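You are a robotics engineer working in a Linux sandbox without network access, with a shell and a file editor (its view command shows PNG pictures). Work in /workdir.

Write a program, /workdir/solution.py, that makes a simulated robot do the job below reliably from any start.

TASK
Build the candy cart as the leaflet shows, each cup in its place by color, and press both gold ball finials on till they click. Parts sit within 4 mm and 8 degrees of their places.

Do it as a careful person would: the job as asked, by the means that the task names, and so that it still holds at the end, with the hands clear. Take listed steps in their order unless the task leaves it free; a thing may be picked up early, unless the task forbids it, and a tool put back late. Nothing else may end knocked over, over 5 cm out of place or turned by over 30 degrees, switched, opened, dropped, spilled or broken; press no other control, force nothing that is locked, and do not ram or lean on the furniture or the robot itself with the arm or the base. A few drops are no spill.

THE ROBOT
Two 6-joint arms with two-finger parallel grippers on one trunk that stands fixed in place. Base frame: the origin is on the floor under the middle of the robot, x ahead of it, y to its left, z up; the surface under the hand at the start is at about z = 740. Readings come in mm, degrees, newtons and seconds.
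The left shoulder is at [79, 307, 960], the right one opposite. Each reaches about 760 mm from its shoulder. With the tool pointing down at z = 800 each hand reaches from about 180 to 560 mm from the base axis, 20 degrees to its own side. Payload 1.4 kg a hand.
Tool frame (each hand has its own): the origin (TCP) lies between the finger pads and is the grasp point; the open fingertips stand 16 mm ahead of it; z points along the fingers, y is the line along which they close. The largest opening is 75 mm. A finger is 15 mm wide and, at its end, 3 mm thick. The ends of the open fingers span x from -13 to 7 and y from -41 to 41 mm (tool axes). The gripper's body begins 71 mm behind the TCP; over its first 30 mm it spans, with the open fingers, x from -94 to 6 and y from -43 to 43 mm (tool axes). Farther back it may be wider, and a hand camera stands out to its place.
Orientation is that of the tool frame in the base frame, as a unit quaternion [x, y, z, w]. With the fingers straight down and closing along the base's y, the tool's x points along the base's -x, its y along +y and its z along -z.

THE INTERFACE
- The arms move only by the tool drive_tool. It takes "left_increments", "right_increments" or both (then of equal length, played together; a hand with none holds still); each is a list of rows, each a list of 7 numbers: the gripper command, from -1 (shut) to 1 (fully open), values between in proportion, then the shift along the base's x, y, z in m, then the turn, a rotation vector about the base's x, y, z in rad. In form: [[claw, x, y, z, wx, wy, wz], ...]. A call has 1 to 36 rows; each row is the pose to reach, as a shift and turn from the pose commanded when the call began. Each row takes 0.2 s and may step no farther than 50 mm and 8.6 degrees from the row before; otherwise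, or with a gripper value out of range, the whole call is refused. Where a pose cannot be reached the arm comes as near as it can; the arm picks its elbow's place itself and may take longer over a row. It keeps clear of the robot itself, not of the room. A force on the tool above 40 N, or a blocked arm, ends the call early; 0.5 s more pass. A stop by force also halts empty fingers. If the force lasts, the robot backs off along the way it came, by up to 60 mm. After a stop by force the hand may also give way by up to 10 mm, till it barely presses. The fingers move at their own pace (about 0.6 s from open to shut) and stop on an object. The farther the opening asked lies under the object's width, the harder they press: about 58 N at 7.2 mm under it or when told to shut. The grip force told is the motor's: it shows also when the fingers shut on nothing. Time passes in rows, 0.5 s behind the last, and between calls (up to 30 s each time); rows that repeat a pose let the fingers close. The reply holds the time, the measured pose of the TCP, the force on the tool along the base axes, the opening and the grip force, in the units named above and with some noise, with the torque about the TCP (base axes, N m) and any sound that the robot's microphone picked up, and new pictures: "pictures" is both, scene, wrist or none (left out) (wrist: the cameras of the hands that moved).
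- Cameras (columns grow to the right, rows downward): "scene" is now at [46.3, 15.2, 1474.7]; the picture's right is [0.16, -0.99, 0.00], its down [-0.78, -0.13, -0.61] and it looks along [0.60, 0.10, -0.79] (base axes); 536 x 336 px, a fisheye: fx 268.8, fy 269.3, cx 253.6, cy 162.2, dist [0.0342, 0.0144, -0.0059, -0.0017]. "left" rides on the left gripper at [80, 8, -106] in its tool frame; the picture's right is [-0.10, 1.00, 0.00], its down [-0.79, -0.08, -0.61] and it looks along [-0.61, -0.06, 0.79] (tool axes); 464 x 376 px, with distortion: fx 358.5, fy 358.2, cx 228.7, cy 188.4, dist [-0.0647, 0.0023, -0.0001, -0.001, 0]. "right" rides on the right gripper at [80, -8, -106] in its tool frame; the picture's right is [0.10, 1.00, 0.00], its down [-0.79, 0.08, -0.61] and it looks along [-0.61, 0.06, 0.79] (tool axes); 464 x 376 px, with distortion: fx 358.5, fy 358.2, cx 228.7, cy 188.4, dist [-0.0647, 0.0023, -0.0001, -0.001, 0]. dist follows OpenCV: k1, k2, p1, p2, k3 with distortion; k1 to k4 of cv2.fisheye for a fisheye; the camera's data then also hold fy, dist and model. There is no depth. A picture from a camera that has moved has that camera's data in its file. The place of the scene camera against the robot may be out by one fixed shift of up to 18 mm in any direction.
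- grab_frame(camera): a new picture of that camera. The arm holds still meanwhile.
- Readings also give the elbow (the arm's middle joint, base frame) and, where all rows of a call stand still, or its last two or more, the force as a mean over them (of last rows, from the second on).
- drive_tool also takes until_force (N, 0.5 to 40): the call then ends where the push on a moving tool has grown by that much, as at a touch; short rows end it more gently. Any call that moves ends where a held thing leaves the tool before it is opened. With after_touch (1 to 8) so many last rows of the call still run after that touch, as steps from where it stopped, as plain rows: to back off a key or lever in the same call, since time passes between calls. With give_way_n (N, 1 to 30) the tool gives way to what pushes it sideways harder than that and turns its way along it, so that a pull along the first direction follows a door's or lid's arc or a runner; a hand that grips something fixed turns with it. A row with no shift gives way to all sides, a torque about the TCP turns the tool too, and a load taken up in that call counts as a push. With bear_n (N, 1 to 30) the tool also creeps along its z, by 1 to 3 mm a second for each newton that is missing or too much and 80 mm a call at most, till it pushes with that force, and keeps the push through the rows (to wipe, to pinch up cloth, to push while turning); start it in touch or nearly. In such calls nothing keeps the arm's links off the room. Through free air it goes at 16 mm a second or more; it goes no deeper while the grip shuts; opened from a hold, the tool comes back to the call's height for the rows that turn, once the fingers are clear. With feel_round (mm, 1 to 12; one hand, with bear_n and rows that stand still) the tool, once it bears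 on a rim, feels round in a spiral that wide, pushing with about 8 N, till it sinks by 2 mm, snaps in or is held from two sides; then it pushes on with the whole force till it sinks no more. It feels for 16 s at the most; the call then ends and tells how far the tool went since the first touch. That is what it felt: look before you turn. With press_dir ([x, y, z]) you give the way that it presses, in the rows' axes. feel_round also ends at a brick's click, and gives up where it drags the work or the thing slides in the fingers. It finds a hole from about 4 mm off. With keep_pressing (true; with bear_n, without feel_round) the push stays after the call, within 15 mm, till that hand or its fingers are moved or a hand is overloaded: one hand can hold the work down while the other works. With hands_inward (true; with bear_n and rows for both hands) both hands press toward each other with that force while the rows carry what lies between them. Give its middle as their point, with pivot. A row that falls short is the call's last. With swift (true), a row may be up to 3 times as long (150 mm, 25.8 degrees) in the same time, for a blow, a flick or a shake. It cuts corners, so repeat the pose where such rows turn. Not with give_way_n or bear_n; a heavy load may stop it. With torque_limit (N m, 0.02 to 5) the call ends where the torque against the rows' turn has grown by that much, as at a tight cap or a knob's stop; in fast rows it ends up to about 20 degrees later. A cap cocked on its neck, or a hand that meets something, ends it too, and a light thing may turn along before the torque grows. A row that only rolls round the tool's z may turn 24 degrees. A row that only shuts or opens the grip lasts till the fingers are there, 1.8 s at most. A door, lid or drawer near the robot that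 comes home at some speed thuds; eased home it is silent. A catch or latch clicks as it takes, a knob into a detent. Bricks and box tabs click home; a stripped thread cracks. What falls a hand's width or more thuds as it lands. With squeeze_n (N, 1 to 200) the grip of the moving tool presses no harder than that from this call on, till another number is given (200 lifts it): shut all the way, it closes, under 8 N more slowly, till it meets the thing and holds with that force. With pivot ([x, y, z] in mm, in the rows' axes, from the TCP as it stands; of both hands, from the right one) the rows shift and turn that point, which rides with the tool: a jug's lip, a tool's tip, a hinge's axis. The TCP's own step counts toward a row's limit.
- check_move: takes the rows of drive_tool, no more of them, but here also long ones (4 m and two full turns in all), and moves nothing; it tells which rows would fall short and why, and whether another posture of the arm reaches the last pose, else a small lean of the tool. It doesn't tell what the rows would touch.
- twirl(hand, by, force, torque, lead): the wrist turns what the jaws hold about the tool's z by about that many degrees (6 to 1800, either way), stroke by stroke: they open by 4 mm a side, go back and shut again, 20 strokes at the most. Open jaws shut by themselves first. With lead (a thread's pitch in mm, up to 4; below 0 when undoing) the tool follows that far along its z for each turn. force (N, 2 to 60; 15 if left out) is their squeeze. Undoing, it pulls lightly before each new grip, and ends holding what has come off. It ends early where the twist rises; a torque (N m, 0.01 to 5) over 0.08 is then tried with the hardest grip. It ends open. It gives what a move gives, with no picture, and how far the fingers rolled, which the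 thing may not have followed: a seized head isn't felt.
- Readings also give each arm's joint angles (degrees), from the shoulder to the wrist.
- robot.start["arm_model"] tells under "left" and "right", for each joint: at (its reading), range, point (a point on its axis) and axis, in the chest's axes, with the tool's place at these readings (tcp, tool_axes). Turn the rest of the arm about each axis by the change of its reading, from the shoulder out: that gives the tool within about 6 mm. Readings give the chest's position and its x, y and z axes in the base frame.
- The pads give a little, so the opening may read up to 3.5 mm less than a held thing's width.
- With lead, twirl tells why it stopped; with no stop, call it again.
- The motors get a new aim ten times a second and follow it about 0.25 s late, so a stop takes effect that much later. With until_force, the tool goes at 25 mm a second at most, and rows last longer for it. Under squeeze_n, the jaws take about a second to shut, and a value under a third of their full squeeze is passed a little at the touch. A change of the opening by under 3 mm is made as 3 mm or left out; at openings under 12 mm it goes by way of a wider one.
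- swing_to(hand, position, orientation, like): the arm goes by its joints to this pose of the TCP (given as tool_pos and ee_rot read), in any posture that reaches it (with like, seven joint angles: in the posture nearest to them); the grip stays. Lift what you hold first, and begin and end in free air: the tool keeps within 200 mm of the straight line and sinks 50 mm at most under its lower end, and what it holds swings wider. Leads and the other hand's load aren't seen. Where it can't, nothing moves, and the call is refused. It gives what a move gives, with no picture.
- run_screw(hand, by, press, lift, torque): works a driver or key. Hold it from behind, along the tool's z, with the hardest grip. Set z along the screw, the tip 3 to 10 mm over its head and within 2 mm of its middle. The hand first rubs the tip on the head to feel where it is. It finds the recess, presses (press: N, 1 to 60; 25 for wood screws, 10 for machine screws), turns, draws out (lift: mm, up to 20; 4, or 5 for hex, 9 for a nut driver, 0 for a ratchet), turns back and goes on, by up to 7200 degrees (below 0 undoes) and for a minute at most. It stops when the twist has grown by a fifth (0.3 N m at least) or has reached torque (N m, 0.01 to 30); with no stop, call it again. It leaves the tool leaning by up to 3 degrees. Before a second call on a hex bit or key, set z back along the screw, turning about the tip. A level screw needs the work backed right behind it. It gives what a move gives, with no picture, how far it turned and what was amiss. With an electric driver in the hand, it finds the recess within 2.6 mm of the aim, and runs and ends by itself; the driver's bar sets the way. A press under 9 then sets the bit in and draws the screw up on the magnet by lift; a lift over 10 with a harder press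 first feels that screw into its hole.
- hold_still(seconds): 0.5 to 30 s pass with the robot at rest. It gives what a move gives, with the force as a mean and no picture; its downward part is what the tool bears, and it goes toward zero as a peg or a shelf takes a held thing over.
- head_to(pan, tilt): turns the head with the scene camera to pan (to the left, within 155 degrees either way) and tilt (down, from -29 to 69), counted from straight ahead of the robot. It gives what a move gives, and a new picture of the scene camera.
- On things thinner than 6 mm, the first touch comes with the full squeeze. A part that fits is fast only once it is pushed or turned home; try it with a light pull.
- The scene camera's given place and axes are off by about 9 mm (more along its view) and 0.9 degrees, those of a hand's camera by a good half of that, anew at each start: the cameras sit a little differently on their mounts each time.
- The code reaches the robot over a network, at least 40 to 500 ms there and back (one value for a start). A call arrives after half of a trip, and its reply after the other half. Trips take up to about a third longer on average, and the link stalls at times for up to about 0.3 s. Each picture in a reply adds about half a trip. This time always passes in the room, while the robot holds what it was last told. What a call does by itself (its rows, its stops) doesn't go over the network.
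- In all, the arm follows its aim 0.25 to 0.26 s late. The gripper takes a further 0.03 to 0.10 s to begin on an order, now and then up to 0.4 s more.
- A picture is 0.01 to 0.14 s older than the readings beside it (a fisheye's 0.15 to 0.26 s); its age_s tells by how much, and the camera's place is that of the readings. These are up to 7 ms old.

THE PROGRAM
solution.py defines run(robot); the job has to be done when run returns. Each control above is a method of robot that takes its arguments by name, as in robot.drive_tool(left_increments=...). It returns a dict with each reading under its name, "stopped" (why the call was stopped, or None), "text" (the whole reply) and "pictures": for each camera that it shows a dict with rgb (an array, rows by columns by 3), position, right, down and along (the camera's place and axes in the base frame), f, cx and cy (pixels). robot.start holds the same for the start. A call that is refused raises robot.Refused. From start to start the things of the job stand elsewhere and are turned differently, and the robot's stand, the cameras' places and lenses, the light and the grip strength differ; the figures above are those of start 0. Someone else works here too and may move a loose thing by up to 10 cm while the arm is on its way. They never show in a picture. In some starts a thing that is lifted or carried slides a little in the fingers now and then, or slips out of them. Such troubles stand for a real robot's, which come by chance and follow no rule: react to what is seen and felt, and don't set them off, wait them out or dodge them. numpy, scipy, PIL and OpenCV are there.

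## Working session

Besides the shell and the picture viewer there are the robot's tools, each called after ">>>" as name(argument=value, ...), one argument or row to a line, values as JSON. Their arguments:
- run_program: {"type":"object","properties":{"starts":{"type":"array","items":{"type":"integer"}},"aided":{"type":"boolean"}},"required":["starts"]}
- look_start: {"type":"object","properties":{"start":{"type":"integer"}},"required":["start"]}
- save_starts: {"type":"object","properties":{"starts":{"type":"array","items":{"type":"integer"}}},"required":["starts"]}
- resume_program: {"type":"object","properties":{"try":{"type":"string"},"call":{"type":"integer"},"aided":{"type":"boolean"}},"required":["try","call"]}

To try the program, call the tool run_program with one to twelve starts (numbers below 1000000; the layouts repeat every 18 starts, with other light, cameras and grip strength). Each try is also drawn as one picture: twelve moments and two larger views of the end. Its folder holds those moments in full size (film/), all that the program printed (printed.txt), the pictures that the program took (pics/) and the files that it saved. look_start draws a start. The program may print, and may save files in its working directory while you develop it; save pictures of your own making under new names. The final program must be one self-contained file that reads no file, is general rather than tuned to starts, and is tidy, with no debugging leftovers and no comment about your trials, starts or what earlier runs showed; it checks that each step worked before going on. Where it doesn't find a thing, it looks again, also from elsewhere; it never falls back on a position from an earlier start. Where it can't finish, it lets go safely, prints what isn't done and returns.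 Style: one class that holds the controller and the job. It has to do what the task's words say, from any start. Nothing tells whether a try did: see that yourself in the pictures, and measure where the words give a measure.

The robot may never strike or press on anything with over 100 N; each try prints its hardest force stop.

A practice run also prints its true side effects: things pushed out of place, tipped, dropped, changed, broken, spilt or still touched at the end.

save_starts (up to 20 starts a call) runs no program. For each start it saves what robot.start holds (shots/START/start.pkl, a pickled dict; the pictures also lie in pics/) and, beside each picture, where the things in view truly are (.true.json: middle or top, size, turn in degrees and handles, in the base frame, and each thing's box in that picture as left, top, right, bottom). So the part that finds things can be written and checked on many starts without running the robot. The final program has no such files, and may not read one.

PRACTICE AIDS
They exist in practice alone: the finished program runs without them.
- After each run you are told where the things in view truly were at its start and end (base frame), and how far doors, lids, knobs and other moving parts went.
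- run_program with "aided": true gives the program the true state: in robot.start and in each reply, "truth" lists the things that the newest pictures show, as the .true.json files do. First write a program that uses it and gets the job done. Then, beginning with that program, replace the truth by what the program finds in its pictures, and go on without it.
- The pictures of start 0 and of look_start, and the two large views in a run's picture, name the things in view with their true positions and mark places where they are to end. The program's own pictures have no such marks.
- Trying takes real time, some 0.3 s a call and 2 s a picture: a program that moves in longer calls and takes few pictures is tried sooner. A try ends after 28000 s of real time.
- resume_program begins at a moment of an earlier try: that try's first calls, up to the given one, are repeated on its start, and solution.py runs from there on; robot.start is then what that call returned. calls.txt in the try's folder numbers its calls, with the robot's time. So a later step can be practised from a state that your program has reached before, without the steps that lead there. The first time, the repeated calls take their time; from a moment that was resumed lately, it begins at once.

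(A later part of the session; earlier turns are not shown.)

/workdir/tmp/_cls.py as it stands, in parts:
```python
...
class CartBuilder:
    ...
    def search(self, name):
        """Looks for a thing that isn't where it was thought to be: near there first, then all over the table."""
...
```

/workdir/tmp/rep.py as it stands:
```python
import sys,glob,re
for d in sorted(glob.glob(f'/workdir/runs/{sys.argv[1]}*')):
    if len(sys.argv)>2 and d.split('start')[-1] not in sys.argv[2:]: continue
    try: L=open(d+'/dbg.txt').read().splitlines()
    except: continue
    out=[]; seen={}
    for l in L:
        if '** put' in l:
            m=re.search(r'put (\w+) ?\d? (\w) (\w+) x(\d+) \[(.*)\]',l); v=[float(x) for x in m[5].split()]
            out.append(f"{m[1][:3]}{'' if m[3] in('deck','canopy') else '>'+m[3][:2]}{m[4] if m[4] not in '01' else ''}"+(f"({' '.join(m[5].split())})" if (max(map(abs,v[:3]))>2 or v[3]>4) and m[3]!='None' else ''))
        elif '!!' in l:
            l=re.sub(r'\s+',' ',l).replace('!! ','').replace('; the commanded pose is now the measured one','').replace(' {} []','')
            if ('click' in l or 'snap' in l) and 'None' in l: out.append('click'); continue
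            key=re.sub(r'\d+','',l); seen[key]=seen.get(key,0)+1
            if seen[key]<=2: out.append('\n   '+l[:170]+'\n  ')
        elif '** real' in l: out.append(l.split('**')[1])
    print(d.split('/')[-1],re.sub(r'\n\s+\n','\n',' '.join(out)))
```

>>> run_program(
  starts=[54,55,56,57,58,59],
)

```text
start 54: the program ran to its end; ended at 1394 s after 805 calls; force stops 0; side effects: none; picture: runs/034_start54/film.png
truly, at the start (base frame, mm): plywood cart deck middle [369.0, 17.0, 784.0], turned -103.0 degrees; pink cart wheel middle [245.0, 357.0, 791.0], turned -90.0 degrees; white scalloped rail middle [305.0, 305.0, 765.0], turned -90.0 degrees; white cart upright middle [430.0, 350.0, 817.0], turned -90.0 degrees; pink cart wheel middle [245.0, 253.0, 791.0], turned -90.0 degrees; white scalloped rail middle [365.0, 305.0, 765.0], turned -90.0 degrees; white cart upright middle [430.0, 260.0, 817.0], turned -90.0 degrees; teal candy cup middle [408.0, -195.0, 757.0], turned -49.0 degrees; orange candy cup middle [380.0, -367.0, 757.0], turned -97.0 degrees; purple candy cup middle [329.0, -220.0, 757.0], turned 15.0 degrees; striped canopy middle [573.0, -253.0, 759.0], turned -75.0 degrees; candy chalkboard middle [235.0, -237.0, 784.0], turned -90.0 degrees; cart handle middle [225.0, 70.0, 761.0], turned 0.0 degrees; gold ball finial middle [246.0, -349.0, 751.0], turned -81.0 degrees; gold ball finial middle [269.0, -411.0, 751.0], turned -25.0 degrees; striped paper balloon middle [430.0, 675.0, 813.0], turned -90.0 degrees
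truly, at the end (base frame, mm): plywood cart deck middle [386.0, -28.0, 784.0], turned 149.0 degrees; pink cart wheel middle [369.0, 48.0, 786.0], turned 149.0 degrees; gold axle pin middle [378.0, 61.0, 794.0], turned -136.0 degrees; white scalloped rail middle [386.0, 17.0, 812.0], turned 149.0 degrees; white cart upright middle [284.0, 33.0, 864.0], turned 59.0 degrees; pink cart wheel middle [311.0, -50.0, 786.0], turned 150.0 degrees; white scalloped rail middle [346.0, -50.0, 812.0], turned 149.0 degrees; white cart upright middle [447.0, -65.0, 864.0], turned -121.0 degrees; teal candy cup middle [412.0, -43.0, 817.0], turned -51.0 degrees; orange candy cup middle [366.0, -16.0, 817.0], turned -145.0 degrees; purple candy cup middle [319.0, 12.0, 817.0], turned 47.0 degrees; striped canopy middle [366.0, -17.0, 920.0], turned -31.0 degrees; candy chalkboard middle [366.0, -16.0, 965.0], turned -31.0 degrees; cart handle middle [487.0, -87.0, 818.0], turned -31.0 degrees; gold ball finial middle [448.0, -65.0, 935.0], turned 51.0 degrees; gold ball finial middle [284.0, 33.0, 935.0], turned 95.0 degrees
the pin 1 won't go in
The cart is built.

start 55: the program ran to its end; ended at 1271 s after 647 calls; force stops 0; side effects: none; picture: runs/034_start55/film.png
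truly, at the start (base frame, mm): plywood cart deck middle [393.0, 106.0, 784.0], turned -91.0 degrees; pink cart wheel middle [295.0, 407.0, 791.0], turned -90.0 degrees; white scalloped rail middle [355.0, 355.0, 765.0], turned -90.0 degrees; white cart upright middle [480.0, 400.0, 817.0], turned -90.0 degrees; pink cart wheel middle [295.0, 303.0, 791.0], turned -90.0 degrees; white scalloped rail middle [415.0, 355.0, 765.0], turned -90.0 degrees; white cart upright middle [480.0, 310.0, 817.0], turned -90.0 degrees; teal candy cup middle [454.0, -96.0, 757.0], turned 171.0 degrees; orange candy cup middle [345.0, -407.0, 757.0], turned -4.0 degrees; purple candy cup middle [385.0, -152.0, 757.0], turned 66.0 degrees; striped canopy middle [489.0, -258.0, 759.0], turned -90.0 degrees; candy chalkboard middle [285.0, -187.0, 784.0], turned -90.0 degrees; cart handle middle [275.0, 120.0, 761.0], turned 0.0 degrees; gold ball finial middle [264.0, -280.0, 751.0], turned 135.0 degrees; gold ball finial middle [390.0, -308.0, 751.0], turned 133.0 degrees; striped paper balloon middle [480.0, 725.0, 813.0], turned -90.0 degrees
truly, at the end (base frame, mm): plywood cart deck middle [369.0, 21.0, 784.0], turned 44.0 degrees; pink cart wheel middle [367.0, 99.0, 786.0], turned -136.0 degrees; white scalloped rail middle [413.0, 10.0, 812.0], turned -136.0 degrees; white cart upright middle [453.0, 103.0, 864.0], turned 134.0 degrees; pink cart wheel middle [447.0, 17.0, 786.0], turned -136.0 degrees; gold axle pin middle [355.0, 110.0, 794.0], turned 72.0 degrees; white scalloped rail middle [358.0, 65.0, 812.0], turned -136.0 degrees; white cart upright middle [318.0, -30.0, 864.0], turned 134.0 degrees; teal candy cup middle [347.0, -1.0, 817.0], turned 154.0 degrees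; orange candy cup middle [385.0, 36.0, 817.0], turned 39.0 degrees; purple candy cup middle [424.0, 75.0, 817.0], turned 35.0 degrees; striped canopy middle [386.0, 37.0, 920.0], turned -136.0 degrees; candy chalkboard middle [386.0, 37.0, 965.0], turned -136.0 degrees; cart handle middle [285.0, -62.0, 818.0], turned 44.0 degrees; gold ball finial middle [454.0, 103.0, 935.0], turned 179.0 degrees; gold ball finial middle [318.0, -30.0, 935.0], turned 148.0 degrees
The cart is built.

start 56: the program ran to its end; ended at 1069 s after 626 calls; force stops 0; side effects: none; picture: runs/034_start56/film.png
truly, at the start (base frame, mm): plywood cart deck middle [651.0, 12.0, 784.0], turned 94.0 degrees; pink cart wheel middle [395.0, 357.0, 791.0], turned -90.0 degrees; white scalloped rail middle [455.0, 305.0, 765.0], turned -90.0 degrees; white cart upright middle [580.0, 350.0, 817.0], turned -90.0 degrees; pink cart wheel middle [395.0, 253.0, 791.0], turned -90.0 degrees; white scalloped rail middle [515.0, 305.0, 765.0], turned -90.0 degrees; white cart upright middle [580.0, 260.0, 817.0], turned -90.0 degrees; teal candy cup middle [427.0, -162.0, 757.0], turned -14.0 degrees; orange candy cup middle [514.0, -409.0, 757.0], turned -120.0 degrees; purple candy cup middle [667.0, -198.0, 757.0], turned 81.0 degrees; striped canopy middle [762.0, -320.0, 759.0], turned -176.0 degrees; candy chalkboard middle [385.0, -237.0, 784.0], turned -90.0 degrees; cart handle middle [375.0, 70.0, 761.0], turned 0.0 degrees; gold ball finial middle [437.0, -305.0, 751.0], turned 79.0 degrees; gold ball finial middle [382.0, -484.0, 751.0], turned 129.0 degrees; white balloon collar middle [430.0, 695.0, 749.0], turned -90.0 degrees
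truly, at the end (base frame, mm): plywood cart deck middle [483.0, -70.0, 784.0], turned -14.0 degrees; pink cart wheel middle [548.0, -27.0, 786.0], turned 166.0 degrees; white scalloped rail middle [515.0, -38.0, 812.0], turned 166.0 degrees; white cart upright middle [598.0, -99.0, 864.0], turned -104.0 degrees; pink cart wheel middle [520.0, -138.0, 786.0], turned 166.0 degrees; gold axle pin middle [551.0, -13.0, 794.0], turned 22.0 degrees; white scalloped rail middle [495.0, -113.0, 812.0], turned 166.0 degrees; white cart upright middle [413.0, -52.0, 864.0], turned -104.0 degrees; teal candy cup middle [453.0, -63.0, 817.0], turned 18.0 degrees; orange candy cup middle [505.0, -77.0, 817.0], turned -90.0 degrees; purple candy cup middle [556.0, -89.0, 817.0], turned 66.0 degrees; striped canopy middle [505.0, -76.0, 920.0], turned 166.0 degrees; candy chalkboard middle [505.0, -76.0, 965.0], turned 166.0 degrees; cart handle middle [368.0, -41.0, 818.0], turned -14.0 degrees; gold ball finial middle [598.0, -99.0, 935.0], turned 79.0 degrees; gold ball finial middle [413.0, -52.0, 935.0], turned -170.0 degrees
The cart is built.

start 57: the program ran to its end; ended at 1377 s after 798 calls; force stops 0; side effects: none; picture: runs/034_start57/film.png
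truly, at the start (base frame, mm): plywood cart deck middle [502.0, 118.0, 784.0], turned -98.0 degrees; pink cart wheel middle [345.0, 407.0, 791.0], turned -90.0 degrees; gold axle pin middle [640.0, 22.0, 754.0], turned -30.0 degrees; white scalloped rail middle [405.0, 355.0, 765.0], turned -90.0 degrees; white cart upright middle [530.0, 400.0, 817.0], turned -90.0 degrees; pink cart wheel middle [345.0, 303.0, 791.0], turned -90.0 degrees; gold axle pin middle [286.0, -51.0, 754.0], turned 48.0 degrees; white scalloped rail middle [465.0, 355.0, 765.0], turned -90.0 degrees; white cart upright middle [530.0, 310.0, 817.0], turned -90.0 degrees; teal candy cup middle [402.0, -229.0, 757.0], turned -174.0 degrees; orange candy cup middle [476.0, -344.0, 757.0], turned 80.0 degrees; purple candy cup middle [407.0, -62.0, 757.0], turned 97.0 degrees; striped canopy middle [556.0, -175.0, 759.0], turned 91.0 degrees; candy chalkboard middle [335.0, -187.0, 784.0], turned -90.0 degrees; cart handle middle [325.0, 120.0, 761.0], turned 0.0 degrees; gold ball finial middle [363.0, -290.0, 751.0], turned 41.0 degrees
truly, at the end (base frame, mm): plywood cart deck middle [476.0, 124.0, 784.0], turned -141.0 degrees; pink cart wheel middle [471.0, 46.0, 786.0], turned -140.0 degrees; gold axle pin middle [389.0, 147.0, 794.0], turned -94.0 degrees; white scalloped rail middle [433.0, 139.0, 812.0], turned -141.0 degrees; white cart upright middle [385.0, 49.0, 864.0], turned 129.0 degrees; pink cart wheel middle [399.0, 134.0, 786.0], turned -141.0 degrees; white scalloped rail middle [483.0, 79.0, 812.0], turned -141.0 degrees; white cart upright middle [531.0, 169.0, 864.0], turned 129.0 degrees; teal candy cup middle [501.0, 144.0, 817.0], turned 169.0 degrees; orange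 candy cup middle [459.0, 110.0, 817.0], turned 76.0 degrees; purple candy cup middle [416.0, 76.0, 817.0], turned 166.0 degrees; striped canopy middle [458.0, 109.0, 920.0], turned 40.0 degrees; candy chalkboard middle [457.0, 109.0, 965.0], turned -140.0 degrees; cart handle middle [566.0, 199.0, 818.0], turned 39.0 degrees; gold ball finial middle [531.0, 169.0, 935.0], turned 36.0 degrees; gold ball finial middle [385.0, 49.0, 935.0], turned -4.0 degrees
the pin 2 is nowhere to be seen
the left arm was held up
The cart is built.

start 58: the program ran to its end; ended at 1713 s after 990 calls; force stops 0; side effects: none; picture: runs/034_start58/film.png
truly, at the start (base frame, mm): plywood cart deck middle [500.0, 157.0, 784.0], turned -90.0 degrees; pink cart wheel middle [345.0, 457.0, 791.0], turned -90.0 degrees; gold axle pin middle [598.0, -44.0, 754.0], turned 90.0 degrees; white scalloped rail middle [405.0, 405.0, 765.0], turned -90.0 degrees; white cart upright middle [530.0, 450.0, 817.0], turned -90.0 degrees; pink cart wheel middle [345.0, 353.0, 791.0], turned -90.0 degrees; gold axle pin middle [366.0, 125.0, 754.0], turned -94.0 degrees; white scalloped rail middle [465.0, 405.0, 765.0], turned -90.0 degrees; white cart upright middle [530.0, 360.0, 817.0], turned -90.0 degrees; teal candy cup middle [381.0, -216.0, 757.0], turned 129.0 degrees; orange candy cup middle [394.0, -353.0, 757.0], turned -144.0 degrees; purple candy cup middle [473.0, -27.0, 757.0], turned 33.0 degrees; striped canopy middle [525.0, -199.0, 759.0], turned -92.0 degrees; candy chalkboard middle [335.0, -137.0, 784.0], turned -90.0 degrees; cart handle middle [325.0, 170.0, 761.0], turned 0.0 degrees; gold ball finial middle [292.0, -238.0, 751.0], turned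 -135.0 degrees
truly, at the end (base frame, mm): plywood cart deck middle [510.0, 158.0, 784.0], turned -170.0 degrees; pink cart wheel middle [468.0, 93.0, 786.0], turned -170.0 degrees; white scalloped rail middle [480.0, 193.0, 812.0], turned -170.0 degrees; white cart upright middle [581.0, 171.0, 864.0], turned -80.0 degrees; pink cart wheel middle [448.0, 205.0, 786.0], turned 10.0 degrees; gold axle pin middle [444.0, 220.0, 794.0], turned 118.0 degrees; white scalloped rail middle [495.0, 116.0, 812.0], turned -170.0 degrees; white cart upright middle [394.0, 137.0, 864.0], turned -80.0 degrees; teal candy cup middle [541.0, 164.0, 817.0], turned 152.0 degrees; orange candy cup middle [487.0, 155.0, 817.0], turned -157.0 degrees; purple candy cup middle [434.0, 146.0, 817.0], turned 61.0 degrees; striped canopy middle [487.0, 154.0, 920.0], turned -170.0 degrees; candy chalkboard middle [487.0, 154.0, 965.0], turned 11.0 degrees; cart handle middle [625.0, 181.0, 818.0], turned 10.0 degrees; gold ball finial middle [581.0, 171.0, 935.0], turned -66.0 degrees; gold ball finial middle [393.0, 137.0, 935.0], turned -125.0 degrees
the left arm was held up
The cart is built.

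start 59: the program ran to its end; ended at 1139 s after 633 calls; force stops 0; side effects: none; picture: runs/034_start59/film.png
truly, at the start (base frame, mm): plywood cart deck middle [514.0, 76.0, 784.0], turned 95.0 degrees; pink cart wheel middle [345.0, 357.0, 791.0], turned -90.0 degrees; gold axle pin middle [443.0, -410.0, 754.0], turned -1.0 degrees; white scalloped rail middle [405.0, 305.0, 765.0], turned -90.0 degrees; white cart upright middle [530.0, 350.0, 817.0], turned -90.0 degrees; pink cart wheel middle [345.0, 253.0, 791.0], turned -90.0 degrees; gold axle pin middle [439.0, -108.0, 754.0], turned 94.0 degrees; white scalloped rail middle [465.0, 305.0, 765.0], turned -90.0 degrees; white cart upright middle [530.0, 260.0, 817.0], turned -90.0 degrees; teal candy cup middle [400.0, -207.0, 757.0], turned 79.0 degrees; orange candy cup middle [451.0, -287.0, 757.0], turned 16.0 degrees; purple candy cup middle [491.0, -194.0, 757.0], turned 1.0 degrees; striped canopy middle [590.0, -282.0, 759.0], turned 90.0 degrees; candy chalkboard middle [335.0, -237.0, 784.0], turned -90.0 degrees; cart handle middle [325.0, 70.0, 761.0], turned 0.0 degrees; gold ball finial middle [302.0, -321.0, 751.0], turned -78.0 degrees
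truly, at the end (base frame, mm): plywood cart deck middle [488.0, -14.0, 784.0], turned 136.0 degrees; pink cart wheel middle [489.0, 64.0, 786.0], turned 136.0 degrees; white scalloped rail middle [444.0, -26.0, 812.0], turned 136.0 degrees; white cart upright middle [539.0, -64.0, 864.0], turned -134.0 degrees; pink cart wheel middle [410.0, -18.0, 786.0], turned -44.0 degrees; gold axle pin middle [500.0, 74.0, 794.0], turned -59.0 degrees; white scalloped rail middle [498.0, 30.0, 812.0], turned -44.0 degrees; white cart upright middle [402.0, 67.0, 864.0], turned -134.0 degrees; teal candy cup middle [509.0, -35.0, 817.0], turned 116.0 degrees; orange candy cup middle [472.0, 3.0, 817.0], turned -36.0 degrees; purple candy cup middle [433.0, 39.0, 817.0], turned 95.0 degrees; striped canopy middle [471.0, 1.0, 920.0], turned 136.0 degrees; candy chalkboard middle [471.0, 2.0, 965.0], turned -44.0 degrees; cart handle middle [572.0, -96.0, 818.0], turned -44.0 degrees; gold ball finial middle [403.0, 67.0, 935.0], turned -105.0 degrees; gold ball finial middle [539.0, -64.0, 935.0], turned 2.0 degrees
The cart is built.
```

```bash
cd /workdir/tmp; python3 rep.py 034 | cut -c1-260
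```

```text
034_start54 dec>No whe whe pin5 boa>st6 
   [351] TROUBLE the pin 1 won't go in
   pin>No12 pin3 
   [407] find deck 2 False [366.9 -16.8 805.3] -> [366.9 -16.8 805.3] [0. 0. 1.]
   [412] find deck 2 False [366.9 -16.8 805.3] -> [366.9 -16.8 805.3] [0. 0. 1.]
   han tea ora pur rai2 rai upr2 upr can click bal click bal boa3  real 1983 cpu 264
034_start55 dec>No whe2 whe pin2 
   [177] at pin 1 deck [459.2 7.6 794.5] x [-0.5 -0.9 0. ] y [ 0.9 -0.5 0. ] z [0. 0. 1.]
   pin(0.7 0.2 -5.5 0.7) 
   [232] at pin 2 deck [357. 110.1 793.3] x [0.7 0.7 0. ] y [-0.7 0.7 -0. ] z [-0. -0. 1.]
   han tea ora pur rai rai2 upr upr can click bal2 click bal boa4  real 1753 cpu 269
034_start56 dec>No whe whe2 pin2 pin han tea ora pur rai2 rai2 upr upr can click bal click bal2 boa  real 1542 cpu 218
034_start57 
   [30] find pin 2 12 False [ 0. 0. 5000.] -> [ 0. 0. 5000.] [0. 0. 1.]
   [60] find pin 2 12 False [ 0. 0. 5000.] -> [ 0. 0. 5000.] [0. 0. 1.]
   [60] TROUBLE the pin 2 is nowhere to be seen
   [90] at pin 2 None [285.4 -52.4 754.5] x [1. 0. 0.] y [-0. 1. 0.] z [-0. -0. 1.]
   dec>No whe 
   [148] stopped in row 6 (left hand): the held thing left the tool
   [148] TROUBLE the left arm was held up
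   [167] find wheel 2 4 True [ 0. 0. 5000.] -> [378.7 318.1 802.8] [0.1 1. 0.2]
   [167] at wheel 2 None [378.7 318.1 802.8] x [-0. -0.2 1. ] y [ 1. -0.2 0. ] z [0.1 1. 0.2]
   whe7 pin pin2 
   [386] at pin 2 deck [481.2 30.5 793.6] x [-0.8 -0.6 -0. ] y [ 0.6 -0.8 -0. ] z [ 0. -0. 1.]
   han tea ora pur rai rai upr upr2 can click bal click bal2 boa2  real 1885 cpu 313
034_start58 dec>No whe3 whe7 pin pin7 han tea ora2 pur rai rai2 upr2 upr2 can click bal click bal2 
   [871] stopped in row 9 (left hand): the held thing left the tool {'heard': 'thud'} ['heard: thud']
   [871] TROUBLE the left arm was held up
   [890] find board 4 True [ 0. 0. 5000.] -> [422.1 -9.4 742. ] [ 0.1 1. -0. ]
   [890] at board None [424.9 15.6 742. ] x [-1. 0.1 0. ] y [0. 0. 1.] z [ 0.1 1. -0. ]
   boa3  real 2249 cpu 321
034_start59 dec>No whe whe2 pin2 pin han tea ora pur rai2 rai upr upr2 can click bal2 click bal boa2  real 1592 cpu 221
```

```bash
cd /workdir/runs/034_start54; ls | grep -v "pkl$" ; ls film | head -20; cd ../../tmp; cat end.py; python3 end.py 034
```

```text
calls.txt
dbg.txt
film
film.png
pics
printed.txt
solution.py
00_0s.png
01_26s.png
02_104s.png
03_160s.png
04_257s.png
05_352s.png
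06_550s.png
07_730s.png
08_861s.png
09_1010s.png
10_1245s.png
11_1394s.png
import sys,glob,cv2,numpy as np
ims=[]
for d in sorted(glob.glob(f'/workdir/runs/{sys.argv[1]}*')):
    if len(sys.argv)>2 and d.split('start')[-1] not in sys.argv[2:]: continue
    im=cv2.imread(sorted(glob.glob(d+'/film/*.png'))[-1]); h,w=im.shape[:2]
    ims.append(cv2.resize(im[int(h*.2):int(h*.75),int(w*.3):int(w*.7)],(480,int(480*h*.55/(w*.4))),interpolation=cv2.INTER_CUBIC))
cv2.imwrite('/tmp/see.png',np.hstack(ims)); print(h,w)
400 640
```

View /tmp/see.png

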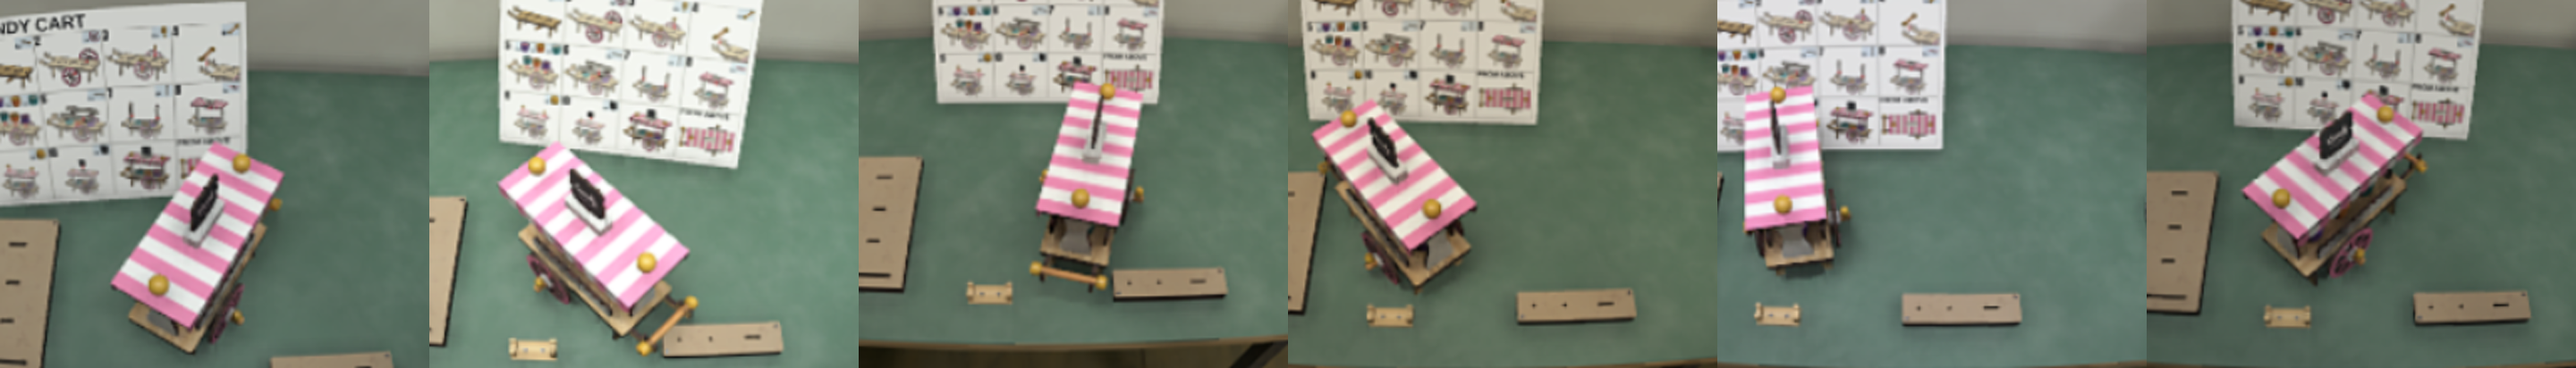

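```bash
cd /workdir/runs/034_start54; awk '/take pin 1/{f=1} f{print; n++} n>48{exit}' dbg.txt | cut -c1-170
```

```text
[224]  take pin 1 left #9 w12.7 cost 6.1 tilt 15 at [ 205.3 -125.4  771.7]
[228]  look l pin 1:0.68/43/2/5.0
[230]  look l pin 1:0.59/49/0/1.8
[235]  look l pin 1:0.63/35/3/11.5 pin 1:0.74/38/1/7.8
[235]   held 11.0 [ 1.5 -0.1  2.   1.  -5.7  0.2]
[237]  look l deck:0.81/435/3/1.8 pin 1:0.57/33/1/5.8 pin 1:0.52/38/1/6.5
[239]  look l deck:0.83/387/15/2.3 pin 1:0.67/38/1/7.6 pin 1:0.67/37/1/7.7
[243]   adv 7.3 [-0.1  0.3 13.3  0.6] -> [-1.8  1.4 12.2  0.6] 12.2
[246]  look l deck:0.82/402/1/0.6 pin 1:0.71/38/1/9.4 pin 1:0.71/40/1/9.7
[252]   swing pin 1 1.8 1 [ 0.4 -0.5 12.6  0.4] -> [-1.6 -0.1 12.9  0.3]
[253]   adv 7.3 [-1.6 -0.1 12.9  0.3] -> [-0.6  0.3 11.8  0.5] 11.8
[255]   watch ['left'] [ 175.2 -501.7  991.1] [-0. -0. -1.]
[256]  look l deck:0.81/417/5/1.4 pin 1:0.72/38/1/9.1 pin 1:0.74/38/1/8.6
[258]  look l deck:0.83/393/2/0.8 pin 1:0.61/39/1/9.0 pin 1:0.66/37/1/9.7
[262]   swing pin 1 1.8 2 [-0.3  0.2 12.9  0.3] -> [-0.4  1.3 12.6  0.5]
[263]   adv 7.3 [-0.4  1.3 12.6  0.5] -> [-0.7  1.1 12.   0.4] 12.0
[266]  look l deck:0.83/387/1/0.5 pin 1:0.66/39/1/9.2 pin 1:0.68/38/1/8.6
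[271]   swing pin 1 1.8 3 [ 0.3 -0.  13.5  0.6] -> [ 0.1  1.2 12.   0.5]
[272]   adv 7.3 [ 0.1  1.2 12.   0.5] -> [-0.5  0.  12.2  0.3] 12.2
[275]  look l deck:0.80/418/1/0.5 pin 1:0.71/40/1/8.8 pin 1:0.75/40/1/8.7
[279]   swing pin 1 2.5 4 [-0.2  0.2 12.7  0.8] -> [-1.6 -0.2 11.9  0.3]
[280]   adv 7.3 [-1.6 -0.2 11.9  0.3] -> [-2.8 -0.8 12.3  0.5] 12.3
[283]  look l deck:0.80/437/6/1.6 pin 1:0.70/34/1/8.1 pin 1:0.74/34/1/8.9
[288]  look l deck:0.84/383/10/1.8 pin 1:0.68/39/1/8.0 pin 1:0.72/39/1/8.3
[291]   adv 7.3 [-0.   0.1 13.6  0.5] -> [ 0.4  0.8 12.1  0.4] 12.1
[293]   watch ['left'] [ 175.5 -502.4  991.5] [ 0. -0. -1.]
[294]  look l deck:0.80/407/1/0.6 pin 1:0.74/39/1/8.7 pin 1:0.76/40/1/8.2
[296]  look l deck:0.81/406/6/1.3 pin 1:0.68/40/1/8.9 pin 1:0.70/41/1/8.9
[303]   swing pin 1 1.8 6 [-0.1 -0.2 13.   0.6] -> [-1.6 -0.9 12.6  0.4]
[304]   adv 7.3 [-1.6 -0.9 12.6  0.4] -> [-0.6  0.7 12.1  0.4] 12.1
[307]  look l deck:0.82/401/2/1.0 pin 1:0.67/39/1/8.3 pin 1:0.73/39/1/8.3
[312]   swing pin 1 3 7 [-0.4  0.3 12.5  0.3] -> [-7.  -0.1 10.   1.1]
[313]   adv 7.3 [-7.  -0.1 10.   1.1] -> [-5.   1.4 10.4  1.2] 10.4
[316]  look l deck:0.82/413/3/0.9 pin 1:0.70/35/1/8.2 pin 1:0.74/37/0/8.0
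[324]   swing pin 1 1.8 8 [ 0.8  0.  12.8  1.3] -> [-2.8  1.5 12.   0.8]
[325]   adv 7.3 [-2.8  1.5 12.   0.8] -> [-2.9 -0.  11.7  0.8] 11.7
[327]   watch ['left'] [ 175.5 -502.5  991.5] [ 0. -0. -1.]
[328]  look l deck:0.82/408/4/1.2 pin 1:0.66/37/0/7.0 pin 1:0.66/39/1/7.6
[330]  look l deck:0.82/408/4/1.1 pin 1:0.66/39/0/7.8 pin 1:0.67/41/1/8.0
[332]   swing pin 1 2.5 9 [-0.2  0.1 14.4  0.6] -> [-0.7  0.3 12.2  0.8]
[333]   adv 7.3 [-0.7  0.3 12.2  0.8] -> [-0.4 -0.6 11.7  0. ] 11.7
[336]  look l deck:0.84/394/0/0.2 pin 1:0.67/36/1/9.4 pin 1:0.68/37/1/8.7
[339]  look l deck:0.84/387/9/1.6 pin 1:0.70/41/0/7.5 pin 1:0.74/40/1/7.7
[342]   swing pin 1 1.8 10 [ 0.  -0.1 13.9  0.6] -> [-0.7 -0.4 11.7  0.6]
[343]   adv 7.3 [-0.7 -0.4 11.7  0.6] -> [-1.1 -0.3 11.8  0.3] 11.8
[346]  look l deck:0.81/420/1/0.5 pin 1:0.73/37/1/8.8 pin 1:0.72/39/1/8.0
[349]   swing pin 1 3.5 11 [ 0.2 -0.1 14.1  0.5] -> [-2.2  2.   9.7  0.2]
[350]   adv 7.3 [-2.2  2.   9.7  0.2] -> [-3.4  1.9 10.7  0.9] 10.7
[351] !! TROUBLE the pin 1 won't go in
```

```bash
cd /workdir/tmp; cat z.py | head -20; OMP_NUM_THREADS=1 python3 z.py 034_start54 228:pin_1@45 230:pin_1@45 235:pin_1@45 246:pin_1+deck@45 258:pin_1+deck@45 283:pin_1+deck@45
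```

```text
"""z.py run n:focus[+others][@halfsize] ... : zoom on the focus thing, raw and with the belief"""
from see import *
ims=[]
for a in sys.argv[2:]:
    a,_,crop=a.partition('@'); n,_,names=a.partition(':'); n=int(n); d=rundir(sys.argv[1]); h=int(crop or 45)
    while not os.path.exists(f'{d}/pic{n}.pkl'): n+=1
    b,v=picture(sys.argv[1],n); names=names.replace('_',' ').split('+')
    c=project(v,carry(b.where(names[0],v.camera),b.shape(names[0]).middle)); s=150/h
    M=np.array([[s,0,150-s*c[0]],[0,s,150-s*c[1]]]); im=cv2.warpAffine(np.ascontiguousarray(bright(v.image)[...,::-1]),M,(300,300),flags=cv2.INTER_CUBIC); raw=im.copy()
    bodies=b.bodies(names,v.camera); e=visible_edges(v,bodies,render(v,bodies,b.scenery(v,names)),2)
    for p in project(v,e.spots): cv2.circle(im,tuple(np.round((p*s+M[:,2])*16).astype(int).tolist()),16,(255,255,0),-1,cv2.LINE_AA,4)
    if v.cam!='scene': im,raw=im[::-1,::-1],raw[::-1,::-1]
    im=np.vstack([raw,im]); cv2.putText(im,str(n),(3,14),0,0.5,(0,255,255)); ims.append(im)
cv2.imwrite('/tmp/see.png',np.hstack(ims))
```

View /tmp/see.png

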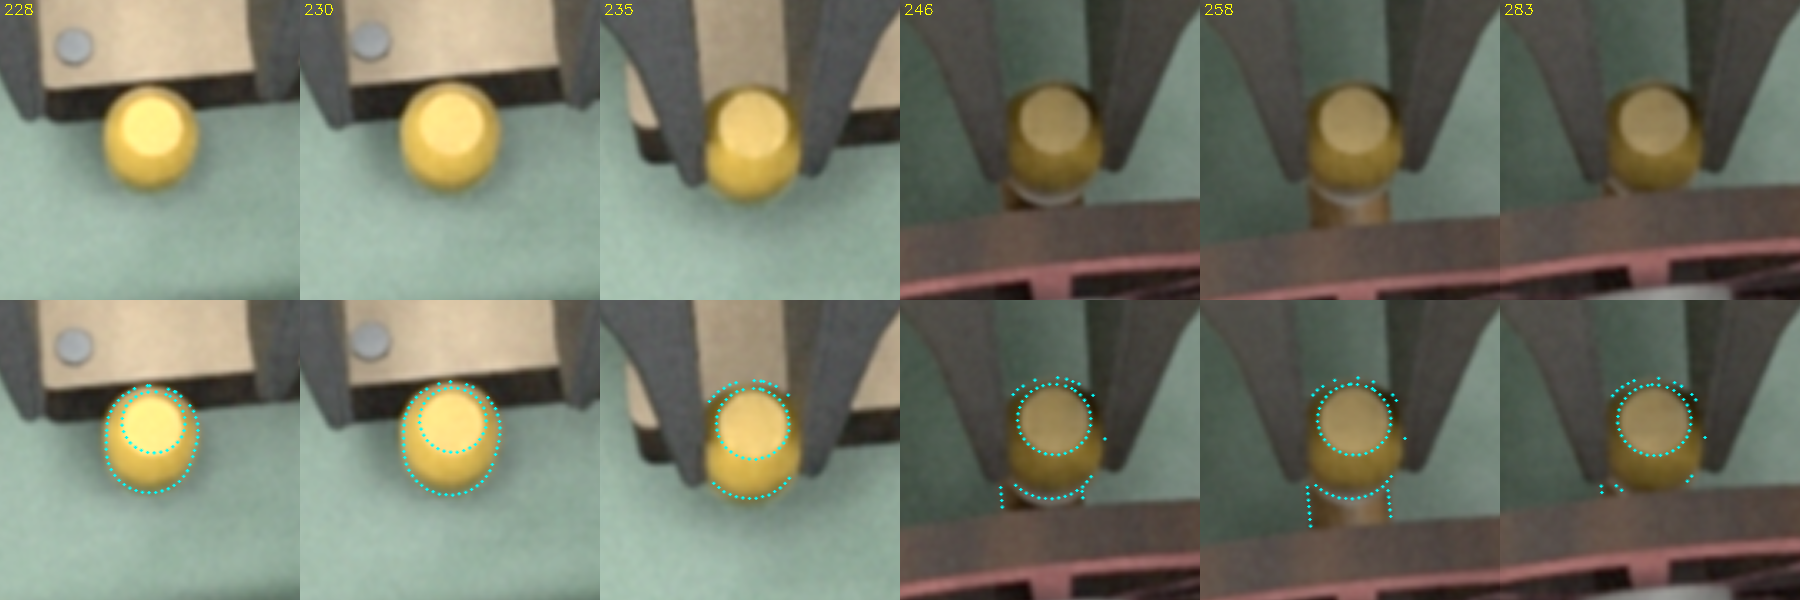

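```bash
cd /workdir/runs/034_start58; awk '/take wheel/{k++} k>=2{print; n++} n>44{exit}' dbg.txt | cut -c1-150;  echo; awk '/take pin/{k++} k>=2{print; n++} n>44{exit}' dbg.txt | cut -c1-150
```

```text
[108]  take wheel 2 left #2 w6 cost 1.5 tilt 32 at [347.1 448.8 833.9]
[112]  look l wheel 2:0.62/153/3/1.9
[114]  look l wheel 2:0.61/161/1/0.4
[119]  look l wheel 2:0.59/167/0/0.2 wheel 2:0.60/165/0/0.3
[119]   held 5.3 [-0.   0.   0.1  0.  -0.2  0.1]
[121]  look l deck:0.73/768/2/1.4 wheel 2:0.70/163/6/3.5 wheel 2:0.69/163/1/3.7
[123]  look l deck:0.74/803/2/0.6 wheel 2:0.65/163/1/2.1 wheel 2:0.67/165/1/1.7
[131]  look l deck:0.74/809/2/0.7 wheel 2:0.65/165/1/2.0 wheel 2:0.65/163/1/1.6
[140]  look l deck:0.75/786/1/0.7 wheel 2:0.66/164/0/1.4 wheel 2:0.66/164/1/0.8
[140]   adv 29.0 [-1.  34.9  0.9  0.4] -> [ 0.  33.2  0.6  0.9] 33.2
[143]  look l deck:0.75/801/12/2.6 wheel 2:0.67/164/0/1.4 wheel 2:0.66/164/0/1.3
[151]   swing wheel 2 1.8 1 [ 0.4 33.4  0.6  0.4] -> [-0.2 30.9  0.7  0.2]
[153]  look l deck:0.75/796/0/1.0 wheel 2:0.65/166/0/1.1 wheel 2:0.66/163/0/1.2
[153]   adv 29.0 [-0.2 30.9  0.7  0.2] -> [ 0.5 32.6  0.2  0.7] 32.6
[156]   watch ['left', 'right'] [ 474.5 -101.7  850.3] [ 0.   0.8 -0.6]
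[157]  look l deck:0.72/807/6/1.7 wheel 2:0.68/166/0/0.9 wheel 2:0.69/163/2/0.2
[158]  look r deck:0.69/370/2/2.6 wheel 2:0.62/444/8/4.1 wheel 2:0.63/438/1/4.1
[160]  look l deck:0.72/810/5/1.8 wheel 2:0.69/164/0/1.5 wheel 2:0.69/167/1/3.0
[161]  look r deck:0.71/376/0/0.7 wheel 2:0.63/435/1/0.7 wheel 2:0.62/440/0/0.8
[168]  look l deck:0.72/810/5/1.1 wheel 2:0.69/162/0/1.3 wheel 2:0.69/165/1/2.4
[169]  look r deck:0.71/382/0/0.5 wheel 2:0.63/459/1/0.6 wheel 2:0.63/434/0/0.9
[177]   swing wheel 2 1.8 2 [ 2.1 35.9 -0.9  0.4] -> [ 1.9 30.2 -0.2  0.4]
[179]  look l deck:0.73/794/0/1.2 wheel 2:0.68/166/0/1.6 wheel 2:0.69/164/1/2.7
[180]  look r deck:0.71/378/0/0.5 wheel 2:0.62/426/0/0.4 wheel 2:0.63/419/0/0.6
[180]   adv 29.0 [ 1.9 30.2 -0.2  0.4] -> [-0.1 30.3 -0.7  0.3] 30.3
[182]  look l deck:0.74/795/0/0.3 wheel 2:0.67/164/0/1.4 wheel 2:0.68/166/1/2.5
[183]  look r deck:0.71/382/0/0.5 wheel 2:0.64/416/0/0.7 wheel 2:0.64/416/0/0.9
[183]   adv 24.0 [-0.1 30.3 -0.7  0.3] -> [ 0.1 30.4 -0.5  0.9] 30.4
[186]  look l deck:0.73/789/10/2.3 wheel 2:0.69/163/0/1.5 wheel 2:0.68/168/1/2.6
[187]  look r deck:0.70/378/1/1.3 wheel 2:0.61/439/2/1.8 wheel 2:0.62/437/0/2.0
[190]   swing wheel 2 1.8 3 [ 0.4 34.2 -0.1  0.2] -> [ 3.2 28.4 -0.9  0.6]
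[192]  look l deck:0.73/796/2/3.1 wheel 2:0.68/162/0/1.6 wheel 2:0.70/164/1/2.6
[193]  look r deck:0.69/381/1/0.5 wheel 2:0.63/412/1/0.5 wheel 2:0.62/421/0/0.8
[193]   adv 29.0 [ 3.2 28.4 -0.9  0.6] -> [ 0.3 31.5 -1.5  1. ] 31.5
[195]  look l deck:0.74/780/0/0.3 wheel 2:0.67/164/0/1.6 wheel 2:0.68/165/1/2.8
[196]  look r deck:0.71/371/1/0.4 wheel 2:0.64/407/0/0.4 wheel 2:0.64/405/0/0.5
[196]   adv 24.0 [ 0.3 31.5 -1.5  1. ] -> [ 0.4 30.2 -0.4  0.9] 30.2
[199]  look l deck:0.74/789/13/2.6 wheel 2:0.67/166/0/1.5 wheel 2:0.70/164/1/2.8
[200]  look r deck:0.69/371/0/1.1 wheel 2:0.63/431/2/1.6 wheel 2:0.62/418/0/1.6
[202]   swing wheel 2 2.5 4 [ 0.4 34.  -0.1  0.2] -> [-0.  28.1 -0.7  0.7]
[204]  look l deck:0.74/783/1/2.6 wheel 2:0.68/162/0/1.5 wheel 2:0.69/165/1/2.7
[205]  look r deck:0.71/372/1/0.5 wheel 2:0.62/416/1/0.5 wheel 2:0.60/425/0/0.5
[205]   adv 29.0 [-0.  28.1 -0.7  0.7] -> [ 0.4 31.6 -1.5  0.2] 31.6
[207]  look l deck:0.74/801/0/0.7 wheel 2:0.67/165/0/1.8 wheel 2:0.69/164/1/2.8
[208]  look r deck:0.71/373/0/0.2 wheel 2:0.64/399/0/0.3 wheel 2:0.64/407/0/0.3

[281]  take pin 2 right #7 w12.7 cost 3.3 tilt 40 at [595.7 -44.7 766.6]
[285]  look r pin 2:0.68/66/5/5.3
[287]  look r pin 2:0.57/71/34/3.7
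[295]  look r pin 2:0.49/60/1/3.9 pin 2:0.47/61/0/3.8
[295]   held 11.2 [ 0.5  0.   1.  -0.1 -0.1  0.1]
[297]  look r deck:0.76/771/6/2.6 pin 2:0.46/62/0/0.2 pin 2:0.47/65/0/0.2
[299]  look r deck:0.76/679/3/1.0 pin 2:0.44/62/0/0.2 pin 2:0.47/62/0/0.2
[304]   adv 7.3 [ 0.2 -0.1 12.7  0.3] -> [-0.1 -0.7 10.2  0.2] 10.2
[307]  look r deck:0.77/677/9/2.0 pin 2:0.45/64/0/0.6 pin 2:0.44/64/0/0.7
[312]  look r deck:0.77/674/1/0.4 pin 2:0.44/64/0/0.8 pin 2:0.45/67/1/2.0
[318]   swing pin 2 1.8 1 [ 0.5  0.3 14.2  0.5] -> [ 0.3  0.5 11.1  0.7]
[319]   adv 7.3 [ 0.3  0.5 11.1  0.7] -> [-1.7  0.  11.4  0.6] 11.4
[322]   watch ['right', 'left'] [372.9 245.8 840.9] [ 0.4 -0.7 -0.6]
[323]  look r deck:0.75/708/2/0.6 pin 2:0.44/63/0/0.8 pin 2:0.43/83/3/8.6
[324]  look l deck:0.75/587/6/2.1 pin 2:0.00/0/0/0.0
[326]  look r deck:0.77/678/2/0.5 pin 2:0.39/62/0/0.3 pin 2:0.37/68/0/2.6
[327]  look l deck:0.75/580/1/0.3 pin 2:0.00/0/0/0.0
[335]   swing pin 2 1.8 2 [-0.1 -0.1 12.1  0.6] -> [ 2.9 -1.9 10.3  0.1]
[337]  look r deck:0.70/1514/1/1.4 pin 2:0.46/62/0/0.8 pin 2:0.47/65/0/0.9
[338]  look l deck:0.75/574/2/0.6 pin 2:0.00/0/0/0.0
[338]   adv 7.3 [ 2.9 -1.9 10.3  0.1] -> [ 0.5 -1.  13.5  0.5] 13.5
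[341]  look r deck:0.77/693/2/0.6 pin 2:0.49/64/0/1.7 pin 2:0.50/65/1/1.6
[342]  look l deck:0.76/581/1/0.2 pin 2:0.00/0/0/0.0
[347]  look r deck:0.76/706/11/2.1 pin 2:0.44/62/0/0.1 pin 2:0.44/63/0/0.6
[348]  look l deck:0.74/566/2/0.9 pin 2:0.00/0/0/0.0
[353]   swing pin 2 1.8 3 [ 0.   0.5 13.   0.7] -> [ 0.5  1.4 11.6  0.4]
[355]  look r deck:0.70/1566/0/0.5 pin 2:0.56/65/0/1.8 pin 2:0.55/66/1/1.8
[356]  look l deck:0.75/554/1/0.5 pin 2:0.00/0/0/0.0
[356]   adv 7.3 [ 0.5  1.4 11.6  0.4] -> [-1.1 -2.4 15.   0.8] 15.0
[359]  look r deck:0.76/660/6/1.6 pin 2:0.41/65/0/1.0 pin 2:0.43/62/0/0.8
[360]  look l deck:0.75/547/1/0.5 pin 2:0.00/0/0/0.0
[368]  look r deck:0.76/680/14/2.3 pin 2:0.45/62/0/0.4 pin 2:0.43/63/0/0.3
[369]  look l deck:0.75/541/1/0.6 pin 2:0.00/0/0/0.0
[374]   swing pin 2 2.5 4 [-0.  -0.1 12.7  0.1] -> [2.2 1.7 9.8 0.5]
[376]  look r deck:0.57/1588/0/1.2 pin 2:0.56/64/0/1.6 pin 2:0.57/66/0/1.5 wheel 2:0.68/804/75/0.4
[377]  look l deck:0.75/543/1/0.6 pin 2:0.00/0/0/0.0
[377]   adv 7.3 [2.2 1.7 9.8 0.5] -> [-1.3 -4.  15.6  1.1] 15.6
[380]  look r deck:0.78/746/7/1.4 pin 2:0.57/64/0/1.3 pin 2:0.55/66/0/1.3
[381]  look l deck:0.74/545/2/0.6 pin 2:0.00/0/0/0.0
[388]  look r deck:0.77/669/16/2.5 pin 2:0.37/62/0/0.1 pin 2:0.41/66/0/0.8
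[389]  look l deck:0.75/549/2/0.7 pin 2:0.00/0/0/0.0
[397]  look r deck:0.70/1542/2/1.7 pin 2:0.42/65/0/0.7 pin 2:0.39/79/4/7.9
[398]  look l deck:0.74/543/1/0.6 pin 2:0.00/0/0/0.0
[398]   adv 7.3 [-0.5  0.3 12.3  0.8] -> [-0.  -1.9 13.6  0.8] 13.6
[401]   watch ['right', 'left'] [377.1 244.9 848.3] [ 0.4 -0.7 -0.6]
```

```bash
cd /workdir/tmp; cat > st.py <<'EOF'
import glob,re,sys,collections
R=collections.defaultdict(list); how=collections.defaultdict(collections.Counter)
for d in sorted(glob.glob('/workdir/runs/*')):
    if d.split('/')[-1][:3]<sys.argv[1]: continue
    try: L=open(d+'/dbg.txt').read().splitlines()
    except: continue
    cur=None; ev=[]
    for l in L:
        m=re.search(r' take (\w+) ?\d? (\w+) #(\d+)',l)
        if m: ev=[]; grip=m[3]
        if ' watch' in l: ev.append('W2' if "', '" in l else 'W1')
        if ' swing ' in l or ' adv ' in l: ev.append(l)
        m=re.search(r'\*\* put (\w+) ?\d? (\w) (\w+) x(\d+)',l) or re.search(r"TROUBLE the (\w+) ?\d? (w)(on't) go in()",l)
        if m and m[3]!='None':
            w=''.join(e[1] for e in ev if e[0]=='W')
            R[m[1]].append((m[4] or 'F')+(f'w{w}' if w else '')+(f'#{grip}' if m[1]=='pin' else '')); ev=[]
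for k,v in R.items(): print(k,' '.join(v))
EOF
python3 st.py 027
```

```text
Traceback (most recent call last):
  File "/workdir/tmp/st.py", line 16, in <module>
    R[m[1]].append((m[4] or 'F')+(f'w{w}' if w else '')+(f'#{grip}' if m[1]=='pin' else '')); ev=[]
                                                             ^^^^
NameError: name 'grip' is not defined
```

```bash
cd /workdir/tmp; sed -i 's/cur=None; ev=\[\]/grip=None; ev=[]/' st.py; python3 st.py 027
```

```text
wheel 1 1 1 1 1 Fw2 11 1 1 1 1 1 1 1 1 1 1 1 1 1 1 1 1 1 1 2 2 1 1 1 1 1 2 1 1 2 1 7w22 3w2 7w22 1 2
pin 1#None 1#None 1#None Fw2#None 2#None Fw2#None 1#None 1#None 3#None 2#None 1#None 14#None 13#None 13#None 17w2#None 13#None 13#None 1#10 3w2#7 1#0 1#0 1#7 1#11 1#7 Fw111#9 2#7 2#0 3w2#12 2#11 1#0 5w1#5 Fw111#9 3w1#9 2#3 1#13 2#7 1#0 1#8 2#13 1#0 7w22#7 2#11 1#7
handle 1 1 1 1 1 1 1 2 1 2 1 1 1 1 1 1 1 1
teal 1 2 3 1 2 13 13 1 1 1 1 1 1 1 1 1 1 1 1
orange 1 1 9w2 2 1 13 13 1 1 1 1 1 1 1 1 1 1 2 1
purple 1 2 1 1 1 1 1 1 1 1 1 1 1 1 1 1 1
rail 1 3 1 1 1 3 2 1 3 2 13 13 22w2 13 3w2 2 1 1 1 1 1 1 1 1 2 2 1 1 2 2 2 1 1 1 2 2 1
upright 3 2 3 1 1 1 3 5w2 1 2 13 13 13 17w2 1 2 2 1 1 3w2 1 2 1 3w2 1 2 1 1 1 1 1 1 2 2 2 1 2
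canopy 1w2 2w2 1w2 2w2 1w2 Fw222 Fw222 Fw222 Fw222 1w2 1w2 2w2 1w2 1w2 1w2 1w2 1w2 1w2
ball 1 1 1 3 Fw2 Fw2 Fw2 Fw2 Fw2 Fw2 8w2 1 1 2 2 1 1 1 1 1 1 2 1 1 2 1 2 1 2 2 1
board 1 2 1 2 1 3w1 5w1 2 14 2 6 3w2 4w2 1 2 3w2 2
```

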